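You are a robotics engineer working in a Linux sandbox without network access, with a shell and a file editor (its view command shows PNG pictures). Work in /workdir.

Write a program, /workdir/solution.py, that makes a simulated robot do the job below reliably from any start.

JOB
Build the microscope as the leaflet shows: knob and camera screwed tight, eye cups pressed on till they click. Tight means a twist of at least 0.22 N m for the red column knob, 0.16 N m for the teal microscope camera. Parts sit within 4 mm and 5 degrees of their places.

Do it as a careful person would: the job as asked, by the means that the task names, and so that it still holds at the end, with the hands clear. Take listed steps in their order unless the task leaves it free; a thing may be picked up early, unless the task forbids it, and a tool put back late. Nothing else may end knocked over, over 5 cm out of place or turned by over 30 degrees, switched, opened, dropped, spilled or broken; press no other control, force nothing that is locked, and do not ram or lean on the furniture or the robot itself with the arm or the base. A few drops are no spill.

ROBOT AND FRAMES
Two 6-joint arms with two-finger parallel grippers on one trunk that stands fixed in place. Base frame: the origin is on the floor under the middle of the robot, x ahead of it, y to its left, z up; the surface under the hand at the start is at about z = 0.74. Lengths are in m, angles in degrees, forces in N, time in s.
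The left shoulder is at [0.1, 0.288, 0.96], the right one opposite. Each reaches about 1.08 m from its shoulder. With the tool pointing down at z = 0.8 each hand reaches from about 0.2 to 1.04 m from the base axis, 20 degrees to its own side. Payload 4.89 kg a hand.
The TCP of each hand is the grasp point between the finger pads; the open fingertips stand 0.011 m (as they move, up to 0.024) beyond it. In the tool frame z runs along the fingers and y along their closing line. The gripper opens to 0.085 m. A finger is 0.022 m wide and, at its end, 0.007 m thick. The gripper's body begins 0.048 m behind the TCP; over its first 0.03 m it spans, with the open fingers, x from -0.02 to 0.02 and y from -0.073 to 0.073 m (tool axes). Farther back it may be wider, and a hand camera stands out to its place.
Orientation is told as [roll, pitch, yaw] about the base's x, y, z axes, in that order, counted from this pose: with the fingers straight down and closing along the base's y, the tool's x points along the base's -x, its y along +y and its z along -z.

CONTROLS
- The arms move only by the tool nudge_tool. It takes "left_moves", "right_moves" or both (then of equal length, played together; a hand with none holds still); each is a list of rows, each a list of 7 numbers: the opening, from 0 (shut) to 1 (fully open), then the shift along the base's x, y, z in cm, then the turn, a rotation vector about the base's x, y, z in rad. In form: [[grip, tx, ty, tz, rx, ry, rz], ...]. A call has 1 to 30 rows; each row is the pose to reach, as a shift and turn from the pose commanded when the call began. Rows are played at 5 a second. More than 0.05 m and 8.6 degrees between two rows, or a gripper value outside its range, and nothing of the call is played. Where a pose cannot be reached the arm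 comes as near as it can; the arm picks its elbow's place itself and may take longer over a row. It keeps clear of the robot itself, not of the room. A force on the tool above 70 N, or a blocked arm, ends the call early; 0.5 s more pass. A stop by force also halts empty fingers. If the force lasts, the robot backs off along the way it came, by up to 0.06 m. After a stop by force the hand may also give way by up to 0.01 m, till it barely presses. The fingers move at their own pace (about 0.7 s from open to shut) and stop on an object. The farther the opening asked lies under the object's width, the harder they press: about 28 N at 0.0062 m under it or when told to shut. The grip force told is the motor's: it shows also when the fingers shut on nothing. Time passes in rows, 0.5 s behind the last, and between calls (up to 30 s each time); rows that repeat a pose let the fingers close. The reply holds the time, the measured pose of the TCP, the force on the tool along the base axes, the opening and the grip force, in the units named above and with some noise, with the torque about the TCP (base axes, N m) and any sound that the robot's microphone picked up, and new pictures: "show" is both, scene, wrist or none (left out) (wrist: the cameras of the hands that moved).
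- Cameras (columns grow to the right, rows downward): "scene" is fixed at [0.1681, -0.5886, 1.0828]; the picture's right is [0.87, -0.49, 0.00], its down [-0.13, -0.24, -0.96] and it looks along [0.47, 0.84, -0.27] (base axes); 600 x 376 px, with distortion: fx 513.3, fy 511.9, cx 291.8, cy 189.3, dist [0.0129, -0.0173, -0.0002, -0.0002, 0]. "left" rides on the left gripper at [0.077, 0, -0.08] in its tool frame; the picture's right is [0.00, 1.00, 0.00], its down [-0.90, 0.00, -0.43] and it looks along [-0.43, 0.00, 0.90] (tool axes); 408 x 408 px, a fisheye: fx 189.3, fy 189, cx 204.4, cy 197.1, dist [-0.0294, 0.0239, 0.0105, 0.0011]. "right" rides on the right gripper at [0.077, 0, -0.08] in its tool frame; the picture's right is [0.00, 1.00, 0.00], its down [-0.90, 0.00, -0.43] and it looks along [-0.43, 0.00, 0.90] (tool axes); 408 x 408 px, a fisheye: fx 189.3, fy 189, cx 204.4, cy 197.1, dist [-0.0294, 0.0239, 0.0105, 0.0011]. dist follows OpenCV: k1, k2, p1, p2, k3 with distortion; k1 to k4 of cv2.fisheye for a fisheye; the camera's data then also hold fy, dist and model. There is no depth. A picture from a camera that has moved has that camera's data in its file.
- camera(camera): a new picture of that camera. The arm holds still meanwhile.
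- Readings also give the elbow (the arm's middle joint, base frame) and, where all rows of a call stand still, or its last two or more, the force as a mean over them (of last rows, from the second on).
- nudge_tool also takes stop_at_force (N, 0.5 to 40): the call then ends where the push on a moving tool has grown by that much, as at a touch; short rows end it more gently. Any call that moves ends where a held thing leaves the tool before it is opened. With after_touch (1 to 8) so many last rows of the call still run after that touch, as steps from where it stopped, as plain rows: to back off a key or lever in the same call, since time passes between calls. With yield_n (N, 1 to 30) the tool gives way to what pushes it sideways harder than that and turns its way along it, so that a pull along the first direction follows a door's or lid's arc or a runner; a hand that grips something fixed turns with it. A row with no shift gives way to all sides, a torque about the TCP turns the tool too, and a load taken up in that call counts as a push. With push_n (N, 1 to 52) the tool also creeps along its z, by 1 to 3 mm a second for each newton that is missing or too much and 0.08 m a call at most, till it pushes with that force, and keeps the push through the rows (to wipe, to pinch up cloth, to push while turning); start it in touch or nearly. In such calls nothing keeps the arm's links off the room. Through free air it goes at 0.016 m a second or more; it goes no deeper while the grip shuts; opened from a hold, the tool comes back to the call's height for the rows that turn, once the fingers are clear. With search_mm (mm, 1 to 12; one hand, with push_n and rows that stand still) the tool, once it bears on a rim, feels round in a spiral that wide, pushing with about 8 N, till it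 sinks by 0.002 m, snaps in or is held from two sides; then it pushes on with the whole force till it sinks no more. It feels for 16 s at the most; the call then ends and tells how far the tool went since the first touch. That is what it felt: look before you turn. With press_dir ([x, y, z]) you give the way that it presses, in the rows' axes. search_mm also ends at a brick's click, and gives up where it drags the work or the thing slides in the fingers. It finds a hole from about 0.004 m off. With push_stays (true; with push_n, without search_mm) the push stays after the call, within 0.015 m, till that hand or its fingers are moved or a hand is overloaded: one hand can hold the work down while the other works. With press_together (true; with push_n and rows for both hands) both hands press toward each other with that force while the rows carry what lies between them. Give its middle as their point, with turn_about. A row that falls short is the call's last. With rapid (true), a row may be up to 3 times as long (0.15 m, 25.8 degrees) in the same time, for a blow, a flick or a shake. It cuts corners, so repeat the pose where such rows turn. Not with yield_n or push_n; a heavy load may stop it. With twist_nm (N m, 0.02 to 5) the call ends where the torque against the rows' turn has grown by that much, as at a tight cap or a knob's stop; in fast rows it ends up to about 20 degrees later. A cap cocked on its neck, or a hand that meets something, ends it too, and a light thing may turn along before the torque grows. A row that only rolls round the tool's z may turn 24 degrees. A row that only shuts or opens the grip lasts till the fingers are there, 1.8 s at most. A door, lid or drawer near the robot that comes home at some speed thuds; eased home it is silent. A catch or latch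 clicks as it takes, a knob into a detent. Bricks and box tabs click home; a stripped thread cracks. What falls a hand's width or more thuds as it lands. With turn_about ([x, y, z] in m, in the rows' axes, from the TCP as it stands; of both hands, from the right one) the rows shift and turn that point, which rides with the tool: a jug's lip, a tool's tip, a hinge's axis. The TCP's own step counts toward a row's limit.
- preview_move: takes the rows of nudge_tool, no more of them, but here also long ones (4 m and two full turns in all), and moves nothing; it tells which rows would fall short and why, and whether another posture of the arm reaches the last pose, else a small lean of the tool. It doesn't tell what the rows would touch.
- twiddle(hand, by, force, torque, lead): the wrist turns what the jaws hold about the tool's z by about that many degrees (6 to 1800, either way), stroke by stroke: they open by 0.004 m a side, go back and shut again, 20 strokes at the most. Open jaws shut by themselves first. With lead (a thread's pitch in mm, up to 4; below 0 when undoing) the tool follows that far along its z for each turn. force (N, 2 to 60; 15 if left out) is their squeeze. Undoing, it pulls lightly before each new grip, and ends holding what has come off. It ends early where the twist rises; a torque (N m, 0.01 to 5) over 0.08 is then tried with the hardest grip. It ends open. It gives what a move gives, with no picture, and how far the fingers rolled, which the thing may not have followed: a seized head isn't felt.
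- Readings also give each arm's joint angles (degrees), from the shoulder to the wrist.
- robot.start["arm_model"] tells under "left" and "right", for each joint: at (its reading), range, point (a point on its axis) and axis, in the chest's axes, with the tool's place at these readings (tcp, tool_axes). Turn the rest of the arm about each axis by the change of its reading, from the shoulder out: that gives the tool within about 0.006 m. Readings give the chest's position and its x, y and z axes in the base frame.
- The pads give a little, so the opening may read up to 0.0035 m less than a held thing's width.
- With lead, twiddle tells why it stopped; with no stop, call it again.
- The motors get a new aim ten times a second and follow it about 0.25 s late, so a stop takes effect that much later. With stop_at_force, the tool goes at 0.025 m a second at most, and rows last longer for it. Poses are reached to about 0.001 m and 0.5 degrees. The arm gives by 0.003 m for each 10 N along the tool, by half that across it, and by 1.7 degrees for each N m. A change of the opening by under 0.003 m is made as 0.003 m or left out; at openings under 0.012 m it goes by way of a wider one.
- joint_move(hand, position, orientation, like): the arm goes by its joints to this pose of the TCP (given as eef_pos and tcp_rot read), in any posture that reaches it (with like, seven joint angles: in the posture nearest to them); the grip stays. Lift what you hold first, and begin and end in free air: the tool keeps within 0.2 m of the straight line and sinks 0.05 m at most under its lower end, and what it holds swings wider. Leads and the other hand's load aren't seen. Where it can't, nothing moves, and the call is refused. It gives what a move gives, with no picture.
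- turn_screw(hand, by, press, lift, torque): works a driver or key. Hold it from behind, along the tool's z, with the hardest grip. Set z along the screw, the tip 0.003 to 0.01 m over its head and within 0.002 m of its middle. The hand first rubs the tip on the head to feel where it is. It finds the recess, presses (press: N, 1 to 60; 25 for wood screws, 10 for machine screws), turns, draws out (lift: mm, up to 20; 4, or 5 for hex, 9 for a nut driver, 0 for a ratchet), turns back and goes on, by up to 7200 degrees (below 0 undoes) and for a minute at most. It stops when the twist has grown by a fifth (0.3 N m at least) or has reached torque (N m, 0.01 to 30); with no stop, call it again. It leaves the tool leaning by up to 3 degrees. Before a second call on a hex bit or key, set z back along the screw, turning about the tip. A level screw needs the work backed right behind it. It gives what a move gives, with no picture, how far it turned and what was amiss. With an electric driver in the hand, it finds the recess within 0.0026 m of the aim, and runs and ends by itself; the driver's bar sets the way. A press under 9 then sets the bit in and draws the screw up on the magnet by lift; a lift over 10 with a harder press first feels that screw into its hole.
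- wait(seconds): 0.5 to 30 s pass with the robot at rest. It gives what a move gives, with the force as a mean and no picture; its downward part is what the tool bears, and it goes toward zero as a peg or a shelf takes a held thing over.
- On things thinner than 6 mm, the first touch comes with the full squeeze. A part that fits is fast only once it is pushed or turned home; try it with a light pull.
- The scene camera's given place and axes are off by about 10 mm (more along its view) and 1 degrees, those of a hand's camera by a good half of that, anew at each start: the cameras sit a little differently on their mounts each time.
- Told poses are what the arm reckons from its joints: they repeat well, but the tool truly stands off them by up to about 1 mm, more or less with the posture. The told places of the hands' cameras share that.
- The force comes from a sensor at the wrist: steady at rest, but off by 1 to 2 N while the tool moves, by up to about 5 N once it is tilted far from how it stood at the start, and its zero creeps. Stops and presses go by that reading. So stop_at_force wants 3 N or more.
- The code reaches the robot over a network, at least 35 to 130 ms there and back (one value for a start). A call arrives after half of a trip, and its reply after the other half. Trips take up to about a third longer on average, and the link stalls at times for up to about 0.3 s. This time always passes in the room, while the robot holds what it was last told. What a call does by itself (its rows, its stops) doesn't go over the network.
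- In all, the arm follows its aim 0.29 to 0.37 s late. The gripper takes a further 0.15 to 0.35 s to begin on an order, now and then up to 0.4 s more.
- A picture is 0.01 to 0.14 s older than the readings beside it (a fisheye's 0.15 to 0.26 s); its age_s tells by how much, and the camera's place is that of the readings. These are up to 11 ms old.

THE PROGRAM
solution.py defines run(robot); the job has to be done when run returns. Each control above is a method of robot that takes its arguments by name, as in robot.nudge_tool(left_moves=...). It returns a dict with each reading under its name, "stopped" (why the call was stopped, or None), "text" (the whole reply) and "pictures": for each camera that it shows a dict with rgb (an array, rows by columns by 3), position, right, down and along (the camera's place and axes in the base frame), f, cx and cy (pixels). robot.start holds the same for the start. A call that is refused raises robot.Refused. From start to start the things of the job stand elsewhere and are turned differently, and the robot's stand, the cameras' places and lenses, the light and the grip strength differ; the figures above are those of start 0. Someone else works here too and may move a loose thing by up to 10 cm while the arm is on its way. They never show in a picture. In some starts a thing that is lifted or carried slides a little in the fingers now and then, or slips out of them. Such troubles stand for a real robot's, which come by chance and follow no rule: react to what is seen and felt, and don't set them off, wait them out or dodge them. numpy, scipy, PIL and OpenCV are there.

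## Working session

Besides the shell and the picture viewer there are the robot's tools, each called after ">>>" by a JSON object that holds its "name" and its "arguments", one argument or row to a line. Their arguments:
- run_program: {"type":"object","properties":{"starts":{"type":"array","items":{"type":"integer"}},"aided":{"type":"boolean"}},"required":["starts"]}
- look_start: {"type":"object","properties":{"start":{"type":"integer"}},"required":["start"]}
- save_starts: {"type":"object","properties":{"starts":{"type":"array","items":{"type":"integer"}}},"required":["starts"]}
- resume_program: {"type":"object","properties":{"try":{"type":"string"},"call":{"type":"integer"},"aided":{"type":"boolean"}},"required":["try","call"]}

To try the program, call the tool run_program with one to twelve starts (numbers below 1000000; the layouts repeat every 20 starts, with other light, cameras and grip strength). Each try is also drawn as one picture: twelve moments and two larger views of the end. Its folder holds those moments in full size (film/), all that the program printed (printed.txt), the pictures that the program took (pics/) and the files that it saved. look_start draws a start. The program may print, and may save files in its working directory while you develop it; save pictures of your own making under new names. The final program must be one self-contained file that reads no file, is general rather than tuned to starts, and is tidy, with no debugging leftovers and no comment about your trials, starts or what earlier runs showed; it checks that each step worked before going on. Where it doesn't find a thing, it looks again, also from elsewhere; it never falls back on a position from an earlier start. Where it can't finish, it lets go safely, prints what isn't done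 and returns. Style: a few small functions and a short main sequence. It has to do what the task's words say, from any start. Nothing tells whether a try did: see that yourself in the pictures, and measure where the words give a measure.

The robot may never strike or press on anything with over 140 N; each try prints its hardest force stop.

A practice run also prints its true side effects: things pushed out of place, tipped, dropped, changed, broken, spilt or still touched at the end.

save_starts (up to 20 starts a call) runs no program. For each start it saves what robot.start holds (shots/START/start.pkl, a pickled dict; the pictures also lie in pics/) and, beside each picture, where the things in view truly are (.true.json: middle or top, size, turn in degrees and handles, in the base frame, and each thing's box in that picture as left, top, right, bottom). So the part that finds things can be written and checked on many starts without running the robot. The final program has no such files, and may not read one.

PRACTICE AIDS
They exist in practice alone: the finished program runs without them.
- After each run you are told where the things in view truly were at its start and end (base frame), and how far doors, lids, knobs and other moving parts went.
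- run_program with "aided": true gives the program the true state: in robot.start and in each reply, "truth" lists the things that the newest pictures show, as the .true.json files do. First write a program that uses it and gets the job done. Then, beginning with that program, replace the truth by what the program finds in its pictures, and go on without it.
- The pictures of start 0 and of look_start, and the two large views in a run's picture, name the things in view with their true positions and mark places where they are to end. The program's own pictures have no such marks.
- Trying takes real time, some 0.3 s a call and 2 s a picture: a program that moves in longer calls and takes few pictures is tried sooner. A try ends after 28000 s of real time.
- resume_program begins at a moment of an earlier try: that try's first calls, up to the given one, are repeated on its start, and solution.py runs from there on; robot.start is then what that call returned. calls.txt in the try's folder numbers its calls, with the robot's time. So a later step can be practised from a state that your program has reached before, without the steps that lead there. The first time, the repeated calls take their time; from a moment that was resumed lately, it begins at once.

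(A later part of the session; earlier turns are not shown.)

View /workdir/v/all0.png

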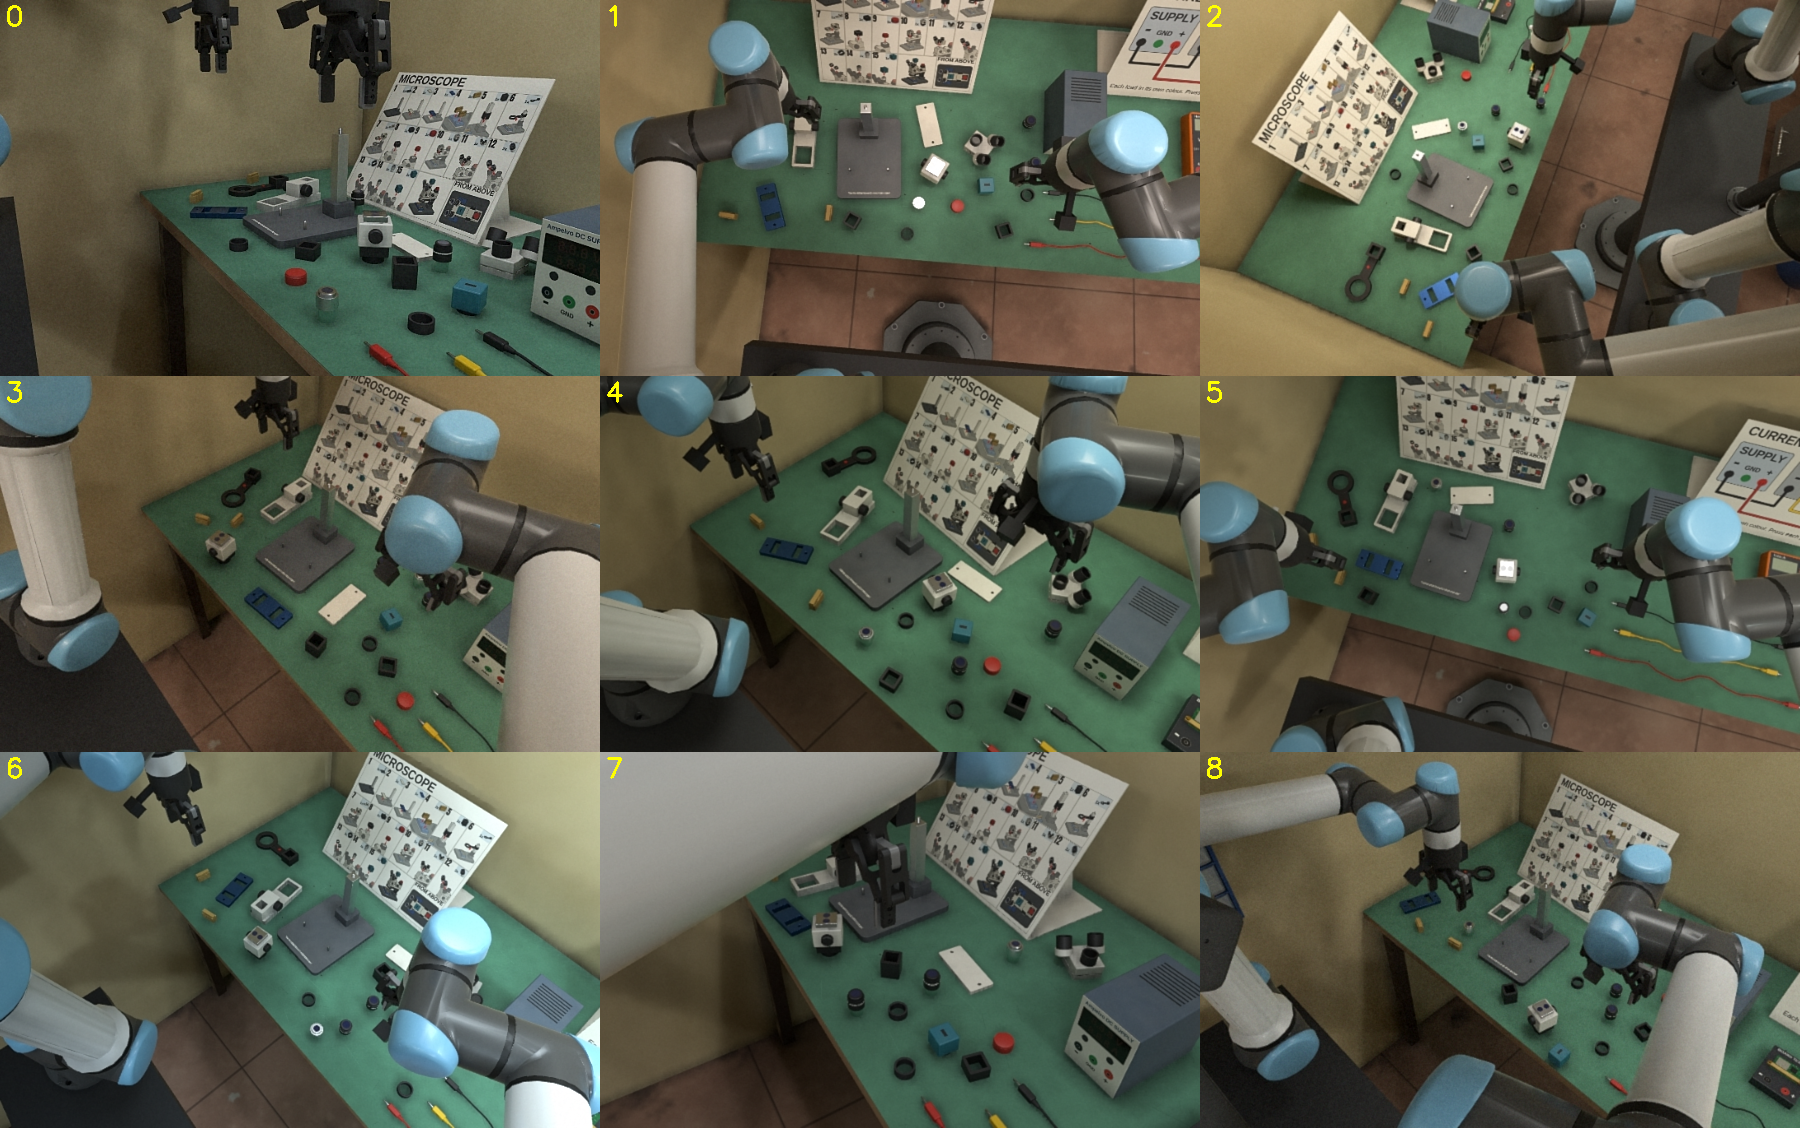

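View /workdir/v/all1.png

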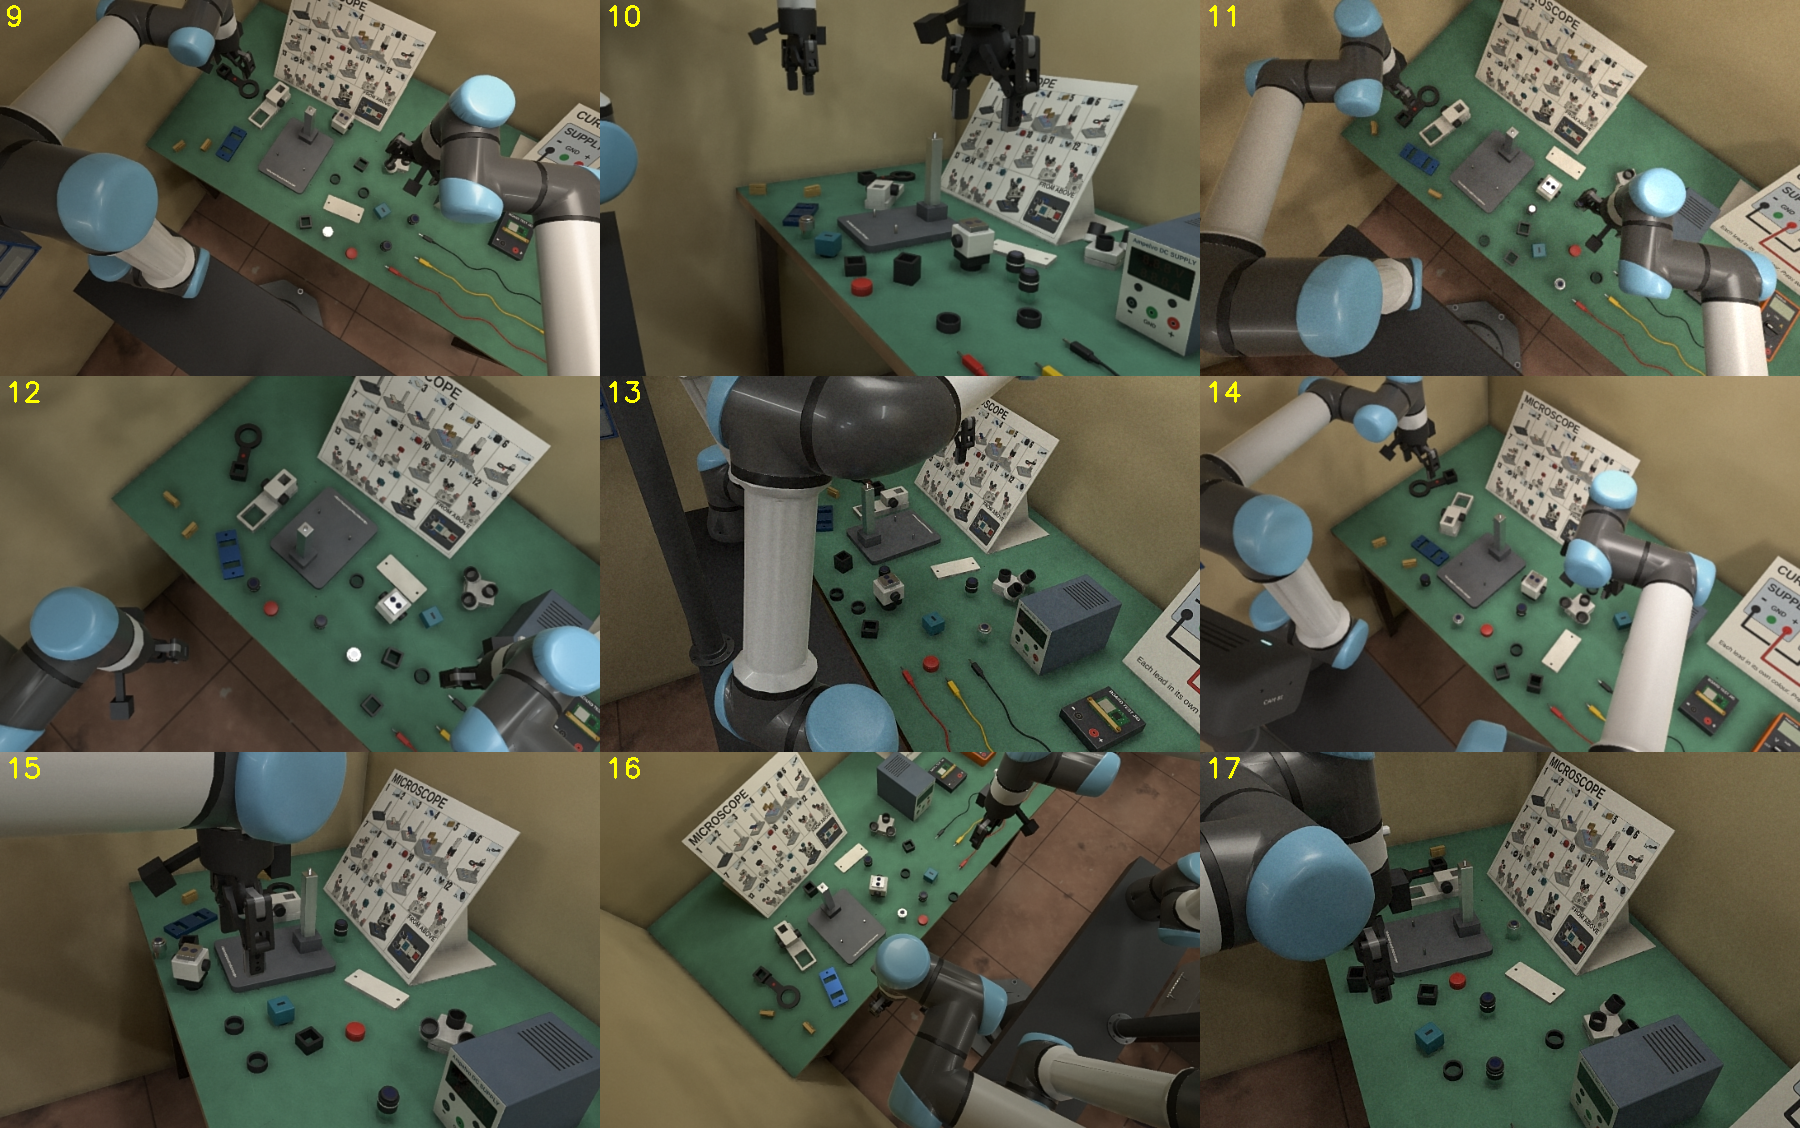

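```bash
cd /workdir; cat > tr.py <<'E'
import json,pickle
def truth(s):
    T={}
    for c in ['scene','left','right']:
        for t in json.load(open(f'/workdir/shots/{s}/pics/000_{c}.true.json'))['things']:
            T[(t['name'],tuple(t['centre']))]=t
    return list(T.values())
E
python3 -c "
from tr import *
import numpy as np
names=sorted({t['name'] for s in range(20) for t in truth(s)});print(names)
for s in range(20):
    T=truth(s)
    print(s,' | '.join('%s %.2f %.2f %d'%(t['name'][:3]+t['name'].split()[-1][:3],t['centre'][0],t['centre'][1],t['yaw']) for t in sorted(T,key=lambda t:t['name'])))
S={(t['name'],tuple(t['size']),t['tilt'],tuple(t['foot_top_z'])) for s in range(20) for t in truth(s)}
for x in sorted(S):print(x)
print({k for s in range(20) for t in truth(s) for k in t})
"
```

```text
['beige jaw', 'binocular head', 'blue board holder', 'camera adapter', 'eyepiece', 'focus arm', 'long spacer', 'microscope base', 'red column knob', 'ring light', 'rubber eye cup', 'short spacer', 'white heat pad', 'zoom body']
0 beijaw 0.74 0.65 121 | beijaw 0.54 0.53 -46 | binhea 0.86 -0.09 105 | bluhol 0.55 0.41 -31 | camada 0.51 -0.09 7 | eyeeye 0.83 0.28 171 | eyeeye 0.76 -0.04 26 | focarm 0.73 0.41 -73 | lonspa 0.67 -0.06 -36 | micbas 0.68 0.24 -90 | redkno 0.53 0.03 -89 | rinlig 0.72 0.56 -84 | rubcup 0.60 -0.17 172 | shospa 0.60 0.11 127 | whipad 0.78 0.06 -96 | zoobod 0.69 0.04 -125
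1 beijaw 0.47 0.65 -5 | beijaw 0.50 0.39 -90 | binhea 0.70 0.01 -33 | bluhol 0.50 0.55 -159 | camada 0.54 0.16 47 | eyeeye 0.78 -0.11 -41 | eyeeye 0.67 -0.13 -107 | focarm 0.69 0.48 -88 | lonspa 0.48 0.33 155 | micbas 0.65 0.30 -85 | redkno 0.54 0.06 -75 | rinlig 0.65 0.63 7 | rubcup 0.59 -0.12 -129 | shospa 0.49 -0.06 22 | whipad 0.76 0.15 -164 | zoobod 0.63 0.13 -117
2 beijaw 0.72 0.56 -178 | beijaw 0.62 0.64 -178 | binhea 0.95 -0.12 41 | bluhol 0.62 0.53 49 | camada 0.76 0.05 1 | eyeeye 0.68 -0.04 -142 | eyeeye 0.56 -0.12 -119 | focarm 0.74 0.41 -87 | lonspa 0.58 0.41 53 | micbas 0.72 0.25 -95 | redkno 0.83 -0.15 -158 | rinlig 0.84 0.56 179 | rubcup 0.54 0.18 119 | shospa 0.59 0.11 -134 | whipad 0.86 0.08 35 | zoobod 0.58 0.02 173
3 beijaw 0.58 0.51 107 | beijaw 0.51 0.57 -154 | binhea 0.88 -0.06 -179 | bluhol 0.46 0.22 96 | camada 0.80 0.04 131 | eyeeye 0.76 0.12 -159 | eyeeye 0.76 -0.02 -67 | focarm 0.73 0.47 -85 | lonspa 0.48 0.07 12 | micbas 0.65 0.29 -85 | redkno 0.54 -0.14 -97 | rinlig 0.67 0.61 -69 | rubcup 0.46 -0.07 85 | shospa 0.56 -0.07 -142 | whipad 0.61 0.11 4 | zoobod 0.47 0.42 14
4 beijaw 0.47 0.67 0 | beijaw 0.41 0.38 111 | binhea 0.81 -0.01 30 | bluhol 0.46 0.55 -61 | camada 0.41 0.23 160 | eyeeye 0.49 0.05 -19 | eyeeye 0.69 -0.04 29 | focarm 0.63 0.52 -78 | lonspa 0.51 -0.08 16 | micbas 0.59 0.34 -94 | redkno 0.55 0.01 168 | rinlig 0.80 0.68 79 | rubcup 0.42 0.01 147 | shospa 0.38 0.13 -168 | whipad 0.69 0.17 -91 | zoobod 0.59 0.19 -109
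5 beijaw 0.43 0.56 -91 | beijaw 0.50 0.66 -64 | binhea 0.83 -0.02 -51 | bluhol 0.49 0.47 -94 | camada 0.74 0.38 -168 | eyeeye 0.46 0.11 -91 | eyeeye 0.68 0.15 -92 | focarm 0.67 0.48 -97 | lonspa 0.40 0.47 -14 | micbas 0.56 0.28 -93 | redkno 0.40 0.07 -12 | rinlig 0.65 0.62 121 | rubcup 0.47 0.05 -163 | shospa 0.51 -0.02 78 | whipad 0.74 0.28 -74 | zoobod 0.55 0.13 -79
6 beijaw 0.57 0.73 -95 | beijaw 0.50 0.59 -166 | binhea 0.85 -0.02 -76 | bluhol 0.61 0.63 -164 | camada 0.50 0.14 146 | eyeeye 0.65 0.10 10 | eyeeye 0.55 0.10 58 | focarm 0.68 0.51 99 | lonspa 0.73 0.14 -94 | micbas 0.71 0.34 -92 | redkno 0.73 0.05 98 | rinlig 0.81 0.68 -177 | rubcup 0.56 -0.08 -101 | shospa 0.67 0.04 -89 | whipad 0.81 0.13 -86 | zoobod 0.54 0.41 -80
7 beijaw 0.63 0.63 173 | beijaw 0.63 0.70 -55 | binhea 1.03 0.03 157 | bluhol 0.60 0.45 -82 | camada 0.93 0.10 98 | eyeeye 0.74 0.11 55 | eyeeye 0.60 0.14 167 | focarm 0.73 0.54 -94 | lonspa 0.71 0.20 -131 | micbas 0.81 0.38 -88 | redkno 0.78 -0.05 73 | rinlig 0.86 0.69 -152 | rubcup 0.67 0.10 -35 | shospa 0.71 -0.07 77 | whipad 0.83 0.13 -94 | zoobod 0.63 0.31 63
8 beijaw 0.59 0.38 8 | beijaw 0.57 0.51 154 | binhea 1.00 -0.06 166 | bluhol 0.64 0.59 162 | camada 0.66 0.39 -6 | eyeeye 0.70 -0.08 34 | eyeeye 0.76 -0.05 -92 | focarm 0.83 0.38 -86 | lonspa 0.57 0.15 149 | micbas 0.72 0.23 -87 | redkno 0.85 -0.15 115 | rinlig 0.85 0.59 42 | rubcup 0.61 -0.12 100 | shospa 0.72 -0.16 162 | whipad 0.86 0.06 -93 | zoobod 0.56 0.03 165
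9 beijaw 0.40 0.59 -106 | beijaw 0.45 0.51 -91 | binhea 0.72 -0.05 -167 | bluhol 0.50 0.45 2 | camada 0.41 0.03 -72 | eyeeye 0.57 -0.17 178 | eyeeye 0.46 -0.14 -23 | focarm 0.68 0.41 -97 | lonspa 0.40 0.10 127 | micbas 0.57 0.24 -90 | redkno 0.39 -0.07 33 | rinlig 0.70 0.56 -5 | rubcup 0.57 0.09 -76 | shospa 0.66 0.04 86 | whipad 0.50 0.02 -82 | zoobod 0.74 0.17 85
10 beijaw 0.48 0.71 66 | beijaw 0.59 0.64 100 | binhea 0.93 0.04 109 | bluhol 0.52 0.51 -126 | camada 0.48 0.39 33 | eyeeye 0.69 -0.00 -176 | eyeeye 0.72 0.05 -111 | focarm 0.74 0.53 135 | lonspa 0.56 0.14 34 | micbas 0.67 0.34 -94 | redkno 0.48 0.14 107 | rinlig 0.83 0.67 88 | rubcup 0.54 -0.01 41 | shospa 0.50 0.21 159 | whipad 0.80 0.12 -69 | zoobod 0.69 0.13 -7
11 beijaw 0.42 0.72 -43 | beijaw 0.39 0.43 -168 | binhea 0.79 0.00 -35 | bluhol 0.44 0.55 97 | camada 0.42 -0.01 -86 | eyeeye 0.64 0.08 -30 | eyeeye 0.53 0.18 -173 | focarm 0.58 0.56 -100 | lonspa 0.48 0.16 -153 | micbas 0.56 0.35 -92 | redkno 0.52 0.01 -174 | rinlig 0.57 0.67 88 | rubcup 0.38 0.23 -116 | shospa 0.39 0.14 3 | whipad 0.72 0.19 -87 | zoobod 0.61 0.18 -89
12 beijaw 0.82 -0.06 -131 | beijaw 0.90 -0.01 137 | binhea 0.65 -0.73 166 | bluhol 0.75 -0.16 -169 | camada 0.50 -0.44 -122 | eyeeye 0.67 -0.22 82 | eyeeye 0.58 -0.37 15 | focarm 0.89 -0.25 -135 | lonspa 0.50 -0.53 153 | micbas 0.79 -0.39 45 | redkno 0.62 -0.26 97 | rinlig 1.04 -0.19 78 | rubcup 0.46 -0.59 0 | shospa 0.40 -0.47 43 | whipad 0.69 -0.57 41 | zoobod 0.61 -0.53 -141
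13 beijaw 0.28 0.58 63 | beijaw 0.38 0.54 23 | binhea 0.61 -0.07 24 | bluhol 0.31 0.43 69 | camada 0.46 -0.17 24 | eyeeye 0.34 0.09 38 | eyeeye 0.52 -0.04 -72 | focarm 0.48 0.41 -88 | lonspa 0.28 0.20 108 | micbas 0.45 0.26 93 | redkno 0.32 -0.19 92 | rinlig 0.51 0.57 -176 | rubcup 0.22 0.10 87 | shospa 0.24 -0.04 58 | whipad 0.53 0.06 -7 | zoobod 0.32 0.02 -86
14 beijaw 0.42 0.58 -110 | beijaw 0.44 0.46 56 | binhea 0.67 0.00 -92 | bluhol 0.51 0.46 94 | camada 0.41 0.21 -170 | eyeeye 0.42 0.37 73 | eyeeye 0.55 0.11 -22 | focarm 0.67 0.50 116 | lonspa 0.42 -0.06 31 | micbas 0.57 0.29 -90 | redkno 0.45 0.14 -49 | rinlig 0.70 0.66 -110 | rubcup 0.46 0.04 -33 | shospa 0.39 0.02 61 | whipad 0.55 -0.05 -172 | zoobod 0.62 0.13 -81
15 beijaw 0.62 0.59 119 | beijaw 0.84 0.64 43 | binhea 0.91 -0.06 -55 | bluhol 0.60 0.48 -155 | camada 0.51 0.38 -93 | eyeeye 0.89 0.29 -48 | eyeeye 0.74 -0.14 103 | focarm 0.77 0.44 -94 | lonspa 0.57 0.36 67 | micbas 0.73 0.28 -93 | redkno 0.78 0.02 -125 | rinlig 0.81 0.55 86 | rubcup 0.60 0.02 103 | shospa 0.69 0.03 -78 | whipad 0.87 0.11 -66 | zoobod 0.55 0.26 -37
16 beijaw 0.74 0.67 -54 | beijaw 0.61 0.61 -92 | binhea 0.91 -0.06 -155 | bluhol 0.65 0.47 -22 | camada 0.64 0.15 72 | eyeeye 0.86 0.08 32 | eyeeye 0.63 0.06 -20 | focarm 0.83 0.46 -101 | lonspa 0.94 0.29 -95 | micbas 0.76 0.30 -95 | redkno 0.58 0.11 161 | rinlig 0.78 0.59 -87 | rubcup 0.56 -0.02 -126 | shospa 0.80 -0.07 -21 | whipad 0.92 0.10 -93 | zoobod 0.76 0.13 124
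17 beijaw 0.85 0.60 -90 | beijaw 0.58 0.49 134 | binhea 0.94 -0.12 80 | bluhol 0.61 0.62 174 | camada 0.90 0.20 -167 | eyeeye 0.71 -0.13 -68 | eyeeye 0.76 0.01 28 | focarm 0.79 0.43 -91 | lonspa 0.55 0.18 -111 | micbas 0.73 0.25 -93 | redkno 0.73 0.11 35 | rinlig 0.77 0.52 -89 | rubcup 0.84 -0.10 -27 | shospa 0.66 0.10 -27 | whipad 0.88 0.05 -66 | zoobod 0.55 0.33 -146
18 beijaw 0.71 0.47 -94 | beijaw 0.42 0.56 -116 | binhea 0.67 0.08 -88 | bluhol 0.45 0.68 -147 | camada 0.83 0.10 -72 | eyeeye 0.70 0.40 146 | eyeeye 0.71 0.30 9 | focarm 0.66 0.60 80 | lonspa 0.48 0.27 158 | micbas 0.48 0.40 -92 | redkno 0.54 0.07 -16 | rinlig 0.76 0.74 57 | rubcup 0.78 0.04 57 | shospa 0.41 0.07 169 | whipad 0.71 0.21 -92 | zoobod 0.59 0.21 -18
19 beijaw 0.63 0.55 36 | beijaw 0.62 0.28 -8 | binhea 0.81 -0.06 85 | bluhol 0.58 0.39 116 | camada 0.60 0.21 -18 | eyeeye 0.82 -0.17 61 | eyeeye 0.69 -0.10 63 | focarm 0.74 0.39 -89 | lonspa 0.54 0.22 -45 | micbas 0.77 0.24 -94 | redkno 0.61 0.13 -7 | rinlig 0.81 0.55 -21 | rubcup 0.83 0.04 47 | shospa 0.64 -0.10 -83 | whipad 1.03 -0.01 -75 | zoobod 0.69 0.06 -111
('beige jaw', (0.016, 0.04, 0.025), 0, (0.74, 0.765))
('binocular head', (0.096, 0.081, 0.06), 0, (0.74, 0.8))
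('blue board holder', (0.12, 0.05, 0.012), 0, (0.74, 0.752))
('camera adapter', (0.03, 0.03, 0.043), 0, (0.74, 0.783))
('eyepiece', (0.03, 0.03, 0.049), 0, (0.74, 0.789))
('focus arm', (0.076, 0.164, 0.05), 0, (0.74, 0.79))
('long spacer', (0.036, 0.036, 0.04), 0, (0.74, 0.78))
('microscope base', (0.17, 0.22, 0.2), 0, (0.74, 0.94))
('red column knob', (0.034, 0.034, 0.017), 0, (0.74, 0.757))
('ring light', (0.072, 0.166, 0.028), 0, (0.74, 0.768))
('rubber eye cup', (0.034, 0.034, 0.015), 0, (0.74, 0.755))
('short spacer', (0.036, 0.036, 0.022), 0, (0.74, 0.762))
('white heat pad', (0.12, 0.05, 0.008), 0, (0.74, 0.748))
('zoom body', (0.072, 0.056, 0.084), 0, (0.74, 0.824))
{'box', 'foot_top_z', 'centre', 'yaw', 'tilt', 'size', 'name'}
```

>>> {"name": "look_start", "arguments": {
  "start": 12
}}

```text
time: 0.0
left_eef_pos: [0.4694, -0.0682, 1.066]
left_tcp_rot: [0.0, 0.0, 0.0]
left_ft_force: [0.0, 0.0, 0.0]
left_torque: [0.0, 0.0, 0.0]
left_gripper_width: 0.0852
left_grip_force: 0.1
left_joint angles: [37.9, 18.5, 0.0, 79.6, 98.1, 90.0, 37.9]
left_elbow: [0.1621, 0.332, 1.3631]
right_eef_pos: [0.4231, -0.605, 1.0272]
right_tcp_rot: [-0.1, 0.1, 0.0]
right_ft_force: [0.0, 0.0, 0.0]
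right_torque: [0.0, 0.0, 0.0]
right_gripper_width: 0.0852
right_grip_force: 0.1
right_joint angles: [-46.2, -12.6, 0.0, 118.2, 105.6, 90.1, -46.2]
right_elbow: [0.001, -0.3481, 1.3751]
chest position: [-0.0, 0.0, 0.9601]
chest axes: [[1.0, 0.0002, 0.0], [-0.0002, 1.0, 0.0], [0.0, 0.0, 1.0]]
pictures: runs/002_start12/pics/000_scene.png, runs/002_start12/pics/000_right.png, runs/002_start12/pics/000_left.png
```

```bash
cd /workdir; cat > lib0.py <<'E'
import numpy as np, cv2, pickle
from scipy.spatial.transform import Rotation as Rot
R0=np.array([[-1.,0,0],[0,1,0],[0,0,-1]])
CAM_P=np.array([0.077,0,-0.08])
def rz(d): return Rot.from_euler('z',d,degrees=True).as_matrix()
def ry(d): return Rot.from_euler('y',d,degrees=True).as_matrix()
def rx(d): return Rot.from_euler('x',d,degrees=True).as_matrix()
def project(c,P):
    P=np.asarray(P,float)-c['position']
    x=P@c['right'];y=P@c['down'];z=P@c['along'];k=c['dist']
    if c['model']=='fisheye':
        r=np.hypot(x,y)+1e-12;t=np.arctan2(r,z);t2=t*t
        s=t*(1+t2*(k[0]+t2*(k[1]+t2*(k[2]+t2*k[3]))))/r
        u,v=x*s,y*s
    else:
        x=x/z;y=y/z;r2=x*x+y*y;s=1+r2*(k[0]+r2*(k[1]+r2*k[4]))
        u=x*s+2*k[2]*x*y+k[3]*(r2+2*x*x);v=y*s+k[2]*(r2+2*y*y)+2*k[3]*x*y
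    return np.stack([c['f']*u+c['cx'],c['fy']*v+c['cy']],-1)
def rays(c,uv):
    uv=np.asarray(uv,float);u=(uv[...,0]-c['cx'])/c['f'];v=(uv[...,1]-c['cy'])/c['fy'];k=c['dist']
    if c['model']=='fisheye':
        d=np.hypot(u,v)+1e-12;t=d.copy()
        for _ in range(8):
            t2=t*t;t=t-(t*(1+t2*(k[0]+t2*(k[1]+t2*(k[2]+t2*k[3]))))-d)/(1+t2*(3*k[0]+t2*(5*k[1]+t2*(7*k[2]+9*t2*k[3]))))
        x,y,z=u/d*np.sin(t),v/d*np.sin(t),np.cos(t)
    else:
        x,y=u,v
        for _ in range(5):
            r2=x*x+y*y;s=1+r2*(k[0]+r2*k[1]);x,y=u/s,v/s
        z=np.ones_like(x)
    D=x[...,None]*c['right']+y[...,None]*c['down']+z[...,None]*c['along']
    return D/np.linalg.norm(D,axis=-1,keepdims=True)
def onplane(c,uv,z):
    D=rays(c,uv);return c['position']+D*((z-c['position'][2])/D[...,2])[...,None]
class Bot:
    def __init__(s,robot):
        s.r=robot;s.last=dict(robot.start);s.grip={h:min(1,s.last[h+'_gripper_width']/0.085) for h in('left','right')};s.shots=[]
    def pose(s,h):
        return np.array(s.last[h+'_eef_pos']),Rot.from_euler('xyz',s.last[h+'_tcp_rot'],degrees=True).as_matrix()@R0
    def call(s,name,**k):
        r=getattr(s.r,name)(**k);s.last.update(r);return r
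    def move(s,h,p=None,R=None,grip=None,step=0.04,astep=8,hold=1,**k):
        p0,Ra=s.pose(h);p=p0 if p is None else np.array(p,float);R=Ra if R is None else R
        if grip is not None:s.grip[h]=grip
        w=Rot.from_matrix(R@Ra.T).as_rotvec();d=p-p0
        n=int(max(1,np.ceil(np.linalg.norm(d)/step),np.ceil(np.degrees(np.linalg.norm(w))/astep)))
        if n+hold>30:
            f=0.5;s.move(h,p0+d*f,Rot.from_rotvec(w*f).as_matrix()@Ra,step=step,astep=astep,hold=0,**k);return s.move(h,p,R,step=step,astep=astep,hold=hold,**k)
        rows=[[s.grip[h],*(d*100*min(i,n)/n),*(w*min(i,n)/n)] for i in range(1,n+1+hold)]
        r=s.call('nudge_tool',**{h+'_moves':[[float(x) for x in q] for q in rows]},**k)
        if r['stopped']:print('stopped',r['stopped'])
        return r
    def shot(s,h,tag=''):
        r=s.r.camera(camera=h);c=r['pictures'][h]
        s.shots.append(dict(c,tag=tag,hand=h,pose=s.pose(h) if h!='scene' else None,truth=r.get('truth'),width=s.last.get(h+'_gripper_width')));return c
    def save(s): pickle.dump(s.shots,open('shots.pkl','wb'))
E
python3 -c "
from lib0 import *
d=pickle.load(open('shots/0/start.pkl','rb'));c=d['pictures']['scene']
a=onplane(c,[[1200/2.5,610/2.5],[910/2.5,508/2.5],[352/2.5,480/2.5],[810/2.5,935/2.5]],0.74);print(a)
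d=pickle.load(open('shots/10/start.pkl','rb'));c=d['pictures']['scene']
"

```

```text
[[ 0.87618278 -0.01401761  0.74      ]
 [ 0.84479885  0.28096648  0.74      ]
 [ 0.43492893  0.61580113  0.74      ]
 [ 0.43306469 -0.19071283  0.74      ]]
```

View /workdir/v/s0_right.png

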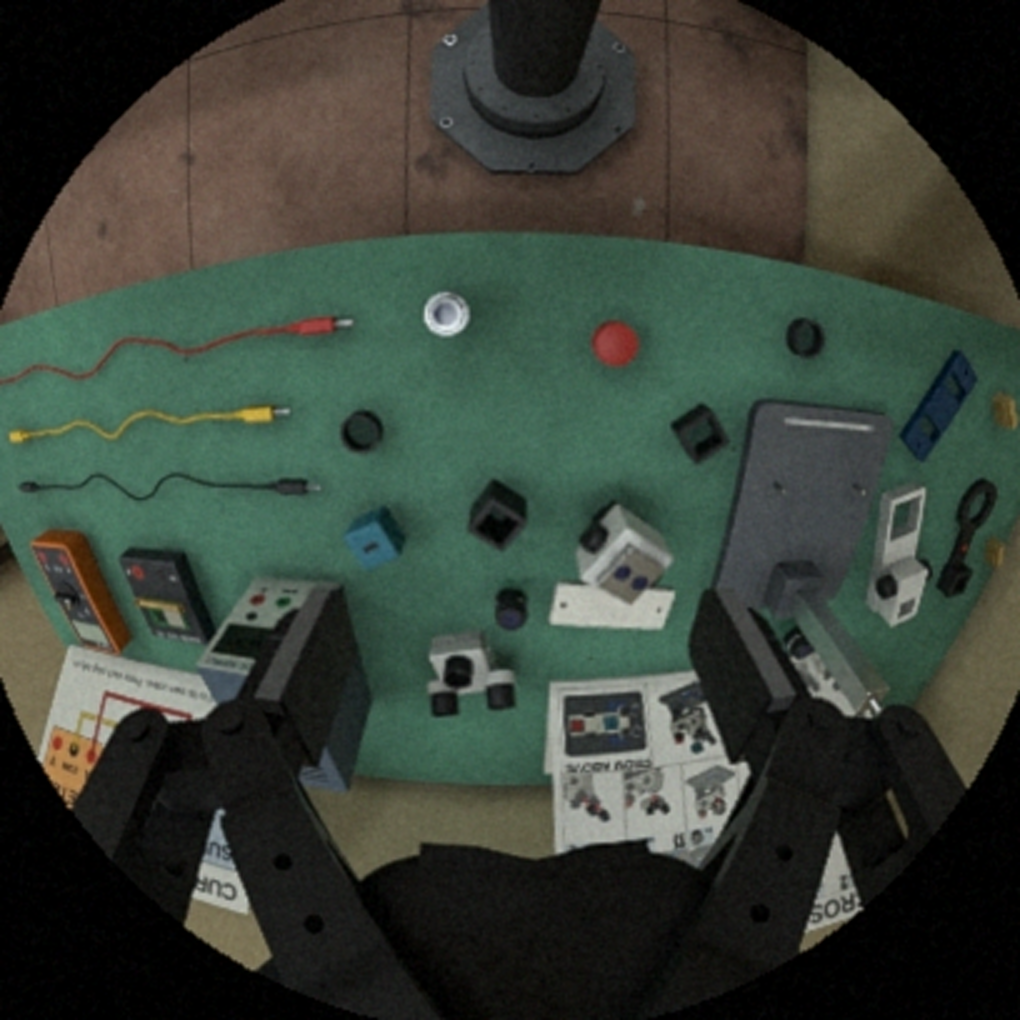

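```bash
cd /workdir; python3 -c "
from lib0 import *
d=pickle.load(open('shots/0/start.pkl','rb'));c=d['pictures']['right']
a=onplane(c,[[550/2.5,683/2.5],[700/2.5,673/2.5]],0.74);print(a)
c=d['pictures']['scene']
for y in (0.0,0.02):
  for uv in ([1200/2.5,610/2.5],[1388/2.5,198/2.5]):
    D=rays(c,np.array(uv));print(c['position']+D*(y-c['position'][1])/D[1])
for x in (1.0,1.03):
    D=rays(c,np.array([998/2.5,182/2.5]));print(c['position']+D*(x-c['position'][0])/D[0])
"

```

```text
[[ 9.00578493e-01 -4.72711258e-04  7.40000000e-01]
 [ 9.01018228e-01  1.84622198e-01  7.40000000e-01]]
[0.89345729 0.         0.73163699]
[1.04558052 0.         1.02020693]
[0.91810416 0.02       0.71970485]
[1.07539637 0.02       1.01808009]
[1.         0.36696123 1.01568319]
[1.03       0.4014207  1.01326282]
```

```bash
cd /workdir; python3 -c "
import cv2,numpy as np
a=[cv2.imread(f'v/s{s}_scene.png') for s in (18,19)]
cv2.imwrite('v/t.png',cv2.resize(np.vstack(a),None,fx=0.8,fy=0.8))"
```

```text
(no output)
```

View /workdir/v/t.png

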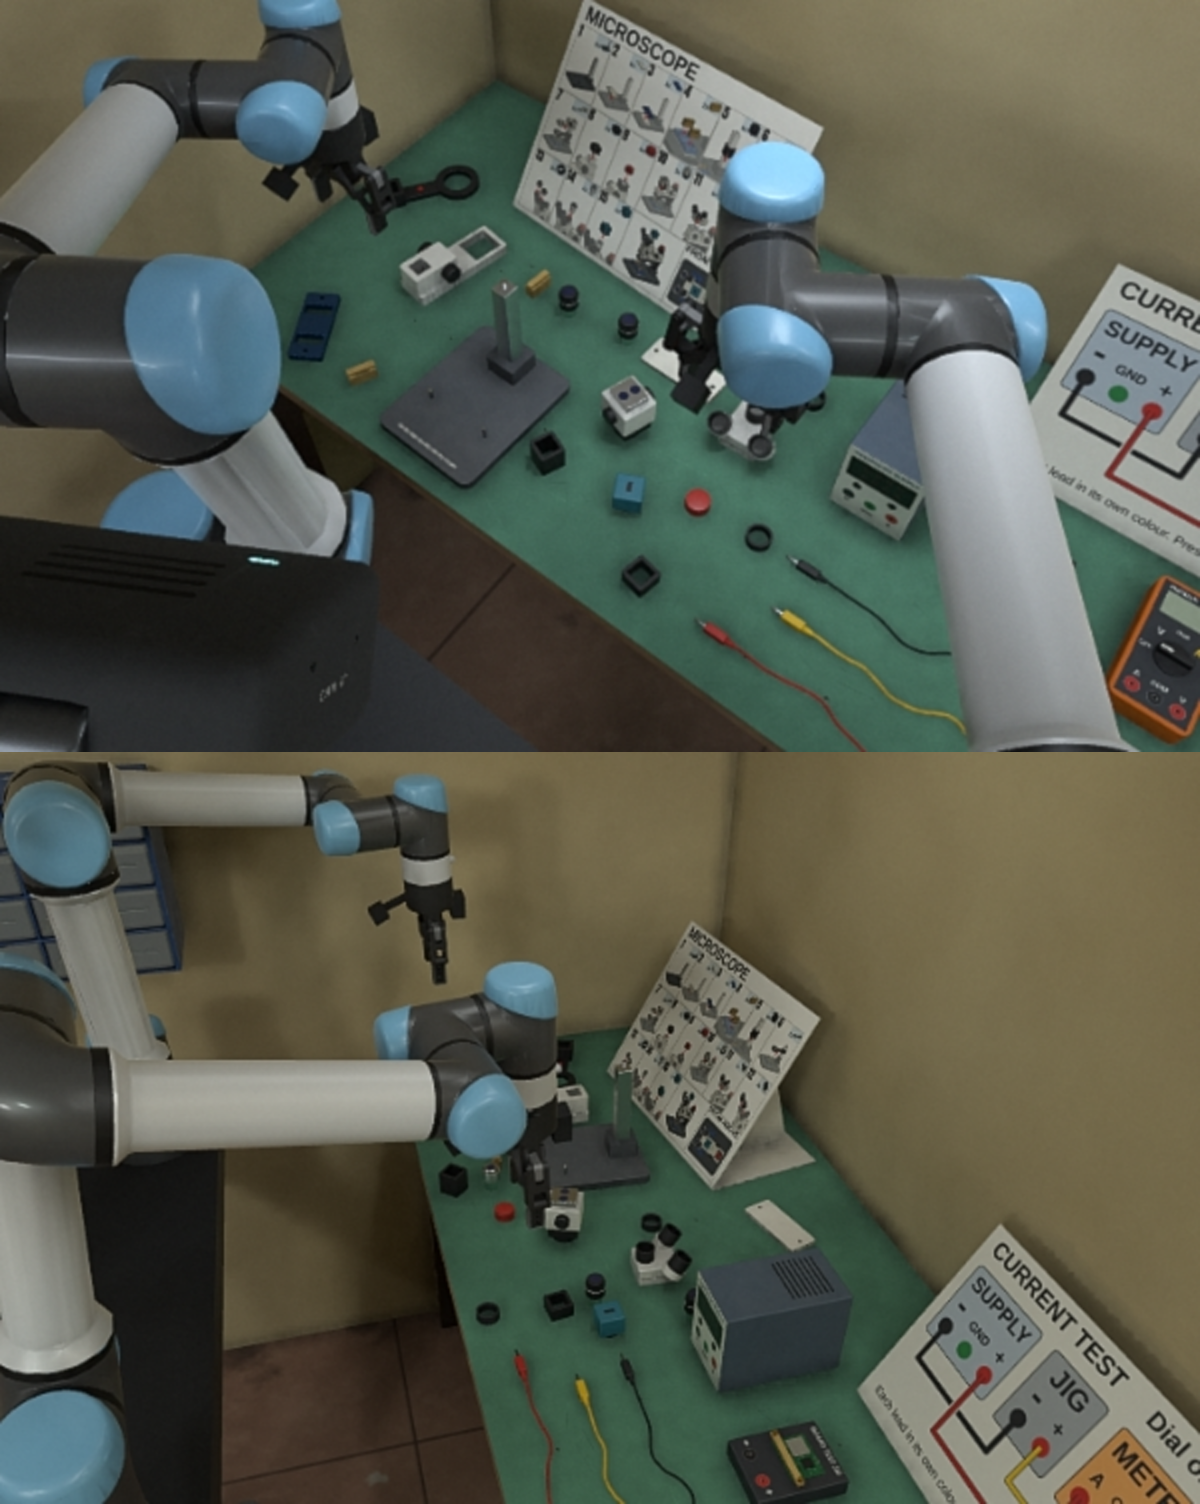

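```bash
cd /workdir; python3 -c "
from lib0 import *
d=pickle.load(open('shots/18/start.pkl','rb'));c=d['pictures']['scene']
print(onplane(c,[[513/2,205/2],[668/2,313/2],[497/2,80/2],[250/2,272/2]],0.74))
print(onplane(c,[[585/2,0/2],[823/2,128/2]],1.02))
"
cat > t1.py <<'E'
def run(robot):
    b=Bot(robot)
    h='left'
    b.move('right',[0.45,-0.3,1.1])
    b.move(h,[0.5,0.5,1.12])
    X0,Y0,Y1=0.785,0.17,0.56
    up=np.array([0.447,0,0.894]);n=np.array([-0.894,0,0.447])
    R=ry(-30)@R0
    along=R@np.array([-0.43,0,0.9])
    for s in (0.24,0.15,0.06):
        ys=np.linspace(Y1-0.035,Y0+0.035,6)
        if s==0.15: ys=ys[::-1]
        for y in ys:
            q=np.array([X0,y,0.74])+up*s
            cam=q-along*0.15
            b.move(h,cam-R@CAM_P,R,hold=2,stop_at_force=None) if False else b.move(h,cam-R@CAM_P,R,hold=2)
            b.shot(h)
    b.save()
E

```

```text
[[0.82788941 0.63124727 0.74      ]
 [0.79535372 0.29912605 0.74      ]
 [1.05593335 0.8624847  0.74      ]
 [0.46535181 0.856436   0.74      ]]
[[1.01528674 0.62861934 1.02      ]
 [0.9811903  0.20128605 1.02      ]]
```

View /workdir/v/s18_left.png

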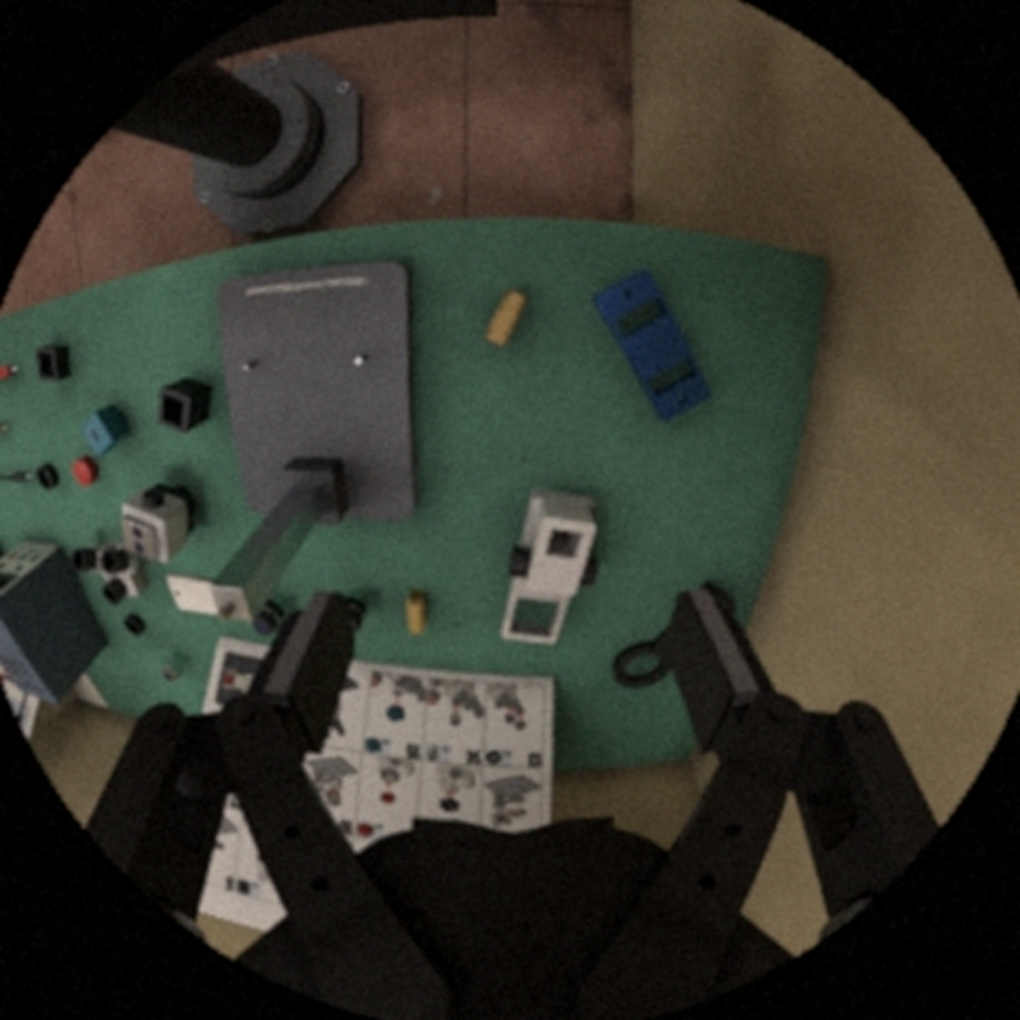

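>>> {"name": "save_starts", "arguments": {
  "starts": [38,58,78,98,118,138,158,178,198,218]
}}

```text
shots/38: start.pkl, pics/000_scene.true.json, pics/000_right.true.json, pics/000_left.true.json
shots/58: start.pkl, pics/000_scene.true.json, pics/000_right.true.json, pics/000_left.true.json
shots/78: start.pkl, pics/000_scene.true.json, pics/000_right.true.json, pics/000_left.true.json
shots/98: start.pkl, pics/000_scene.true.json, pics/000_right.true.json, pics/000_left.true.json
shots/118: start.pkl, pics/000_scene.true.json, pics/000_right.true.json, pics/000_left.true.json
shots/138: start.pkl, pics/000_scene.true.json, pics/000_right.true.json, pics/000_left.true.json
shots/158: start.pkl, pics/000_scene.true.json, pics/000_right.true.json, pics/000_left.true.json
shots/178: start.pkl, pics/000_scene.true.json, pics/000_right.true.json, pics/000_left.true.json
shots/198: start.pkl, pics/000_scene.true.json, pics/000_right.true.json, pics/000_left.true.json
shots/218: start.pkl, pics/000_scene.true.json, pics/000_right.true.json, pics/000_left.true.json
```

```bash
cd /workdir; python3 -c "
from lib0 import *
d=pickle.load(open('shots/18/start.pkl','rb'));c=d['pictures']['left']
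print(onplane(c,[[553/2.5,678/2.5],[220/2.5,640/2.5],[826/2.5,258/2.5],[500/2.5,218/2.5]],0.74))
import os
for s in sorted(map(int,os.listdir('shots'))):
    d=pickle.load(open(f'shots/{s}/start.pkl','rb'));o=[]
    for h in ('left','right'):
        c=d['pictures'][h]
        g=cv2.cvtColor(c['rgb'],cv2.COLOR_RGB2GRAY).astype(np.float32)[60:330,60:350]
        def gm(s): 
            b=cv2.GaussianBlur(g,(0,0),s);return np.hypot(cv2.Sobel(b,-1,1,0),cv2.Sobel(b,-1,0,1))
        o+=[round(float(np.percentile(gm(0.3),99.5)/np.percentile(gm(2),99.5)),2),round(float(g.mean())),round(float(np.median(np.abs(g-cv2.GaussianBlur(g,(0,0),2)))),2),c['f'],c['cx'],c['cy']]
    print(s,o,d['left_eef_pos'])
"
```

```text
[[0.81318475 0.60880083 0.74      ]
 [0.78501373 0.18640152 0.74      ]
 [0.34612743 0.83935124 0.74      ]
 [0.34497564 0.55257823 0.74      ]]
0 [2.52, 61, 1.06, 189.3, 204.4, 197.1, 2.51, 77, 2.37, 189.3, 204.4, 197.1] [0.5554, 0.4291, 1.0565]
1 [2.33, 68, 1.54, 189.3, 204.4, 197.1, 2.09, 82, 1.07, 189.3, 204.4, 197.1] [0.6635, 0.4557, 1.0173]
2 [2.2, 91, 1.52, 189.3, 204.4, 197.1, 2.09, 115, 1.56, 189.3, 204.4, 197.1] [0.4871, 0.5252, 1.0342]
3 [2.27, 81, 1.16, 189.3, 204.4, 197.1, 2.43, 53, 1.04, 189.3, 204.4, 197.1] [0.6701, 0.4376, 1.02]
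4 [1.96, 68, 1.32, 189.3, 204.4, 197.1, 2.42, 98, 1.31, 189.3, 204.4, 197.1] [0.3854, 0.4792, 1.0443]
5 [2.54, 74, 1.02, 189.3, 204.4, 197.1, 2.29, 80, 2.3, 189.3, 204.4, 197.1] [0.4265, 0.4858, 1.0787]
6 [2.51, 87, 2.3, 189.3, 204.4, 197.1, 1.85, 98, 1.15, 189.3, 204.4, 197.1] [0.4891, 0.5594, 1.103]
7 [2.65, 68, 2.02, 189.3, 204.4, 197.1, 2.37, 75, 1.42, 189.3, 204.4, 197.1] [0.4555, 0.4436, 1.0941]
8 [2.59, 77, 2.46, 189.3, 204.4, 197.1, 2.14, 77, 1.33, 189.3, 204.4, 197.1] [0.4904, 0.2717, 1.066]
9 [2.21, 61, 1.84, 189.3, 204.4, 197.1, 1.85, 90, 1.15, 189.3, 204.4, 197.1] [0.6121, 0.4688, 1.0055]
10 [2.31, 69, 1.25, 189.3, 204.4, 197.1, 2.63, 78, 1.58, 189.3, 204.4, 197.1] [0.5251, 0.5055, 1.0212]
11 [2.32, 69, 2.21, 189.3, 204.4, 197.1, 1.68, 74, 1.1, 189.3, 204.4, 197.1] [0.4892, 0.6097, 1.0207]
12 [2.61, 69, 1.41, 189.3, 204.4, 197.1, 2.84, 79, 1.47, 189.3, 204.4, 197.1] [0.4694, -0.0682, 1.066]
13 [2.32, 83, 1.33, 189.3, 204.4, 197.1, 2.07, 93, 1.35, 189.3, 204.4, 197.1] [0.4336, 0.4798, 1.0416]
14 [2.12, 79, 2.18, 189.3, 204.4, 197.1, 1.88, 118, 1.39, 189.3, 204.4, 197.1] [0.539, 0.4741, 1.0723]
15 [2.45, 70, 2.1, 189.3, 204.4, 197.1, 1.9, 72, 1.8, 189.3, 204.4, 197.1] [0.6126, 0.48, 1.0867]
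16 [2.72, 76, 1.25, 189.3, 204.4, 197.1, 2.0, 79, 1.48, 189.3, 204.4, 197.1] [0.469, 0.3939, 1.0862]
17 [2.49, 113, 1.89, 189.3, 204.4, 197.1, 2.62, 92, 1.59, 189.3, 204.4, 197.1] [0.6434, 0.3994, 1.0705]
18 [2.14, 66, 2.0, 189.3, 204.4, 197.1, 2.36, 93, 1.86, 189.3, 204.4, 197.1] [0.4758, 0.5619, 1.0342]
19 [2.19, 84, 1.95, 189.3, 204.4, 197.1, 2.24, 95, 2.12, 189.3, 204.4, 197.1] [0.5543, 0.3709, 1.0893]
38 [2.27, 74, 1.56, 189.3, 204.4, 197.1, 2.05, 85, 2.22, 189.3, 204.4, 197.1] [0.3874, 0.5271, 1.046]
58 [2.37, 82, 1.2, 189.3, 204.4, 197.1, 2.35, 103, 1.45, 189.3, 204.4, 197.1] [0.4796, 0.5077, 1.0383]
78 [2.33, 75, 2.09, 189.3, 204.4, 197.1, 2.44, 82, 1.74, 189.3, 204.4, 197.1] [0.4215, 0.5063, 1.079]
98 [1.87, 89, 2.28, 189.3, 204.4, 197.1, 2.65, 88, 2.47, 189.3, 204.4, 197.1] [0.4697, 0.502, 1.1009]
118 [2.63, 82, 1.32, 189.3, 204.4, 197.1, 2.3, 90, 1.24, 189.3, 204.4, 197.1] [0.4142, 0.4543, 1.074]
138 [2.33, 78, 1.16, 189.3, 204.4, 197.1, 1.88, 95, 1.19, 189.3, 204.4, 197.1] [0.423, 0.497, 1.0649]
158 [2.23, 69, 1.75, 189.3, 204.4, 197.1, 1.82, 87, 1.22, 189.3, 204.4, 197.1] [0.4107, 0.5726, 1.0723]
178 [2.74, 74, 1.99, 189.3, 204.4, 197.1, 1.89, 90, 1.08, 189.3, 204.4, 197.1] [0.4362, 0.6012, 1.0326]
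198 [2.17, 82, 1.83, 189.3, 204.4, 197.1, 2.11, 89, 2.15, 189.3, 204.4, 197.1] [0.4118, 0.6031, 1.0011]
218 [2.49, 76, 1.39, 189.3, 204.4, 197.1, 2.26, 83, 2.35, 189.3, 204.4, 197.1] [0.3448, 0.5139, 1.0898]
```

```bash
cd /workdir; cat > t1.py <<'E'
def run(robot):
    b=Bot(robot)
    h='left'
    b.move('right',[0.45,-0.3,1.1])
    b.move(h,[0.5,0.5,1.12])
    A=np.array([0.813,0.609,0.74]);B=np.array([0.785,0.186,0.74])
    Z=rz(-3.8)
    up=Z@np.array([0.5,0,0.866])
    R=Z@ry(-22)@R0
    along=R@np.array([-0.43,0,0.9])
    for s in (0.245,0.15,0.06):
        fs=np.linspace(0.085,0.915,6)
        if s==0.15: fs=fs[::-1]
        for f in fs:
            q=A+(B-A)*f+up*s
            cam=q-along*(0.142 if s>0.1 else 0.15)
            b.move(h,cam-R@CAM_P,R,hold=3)
            b.shot(h)
    b.save()
E
cat lib0.py t1.py > solution.py
```

```text
(no output)
```

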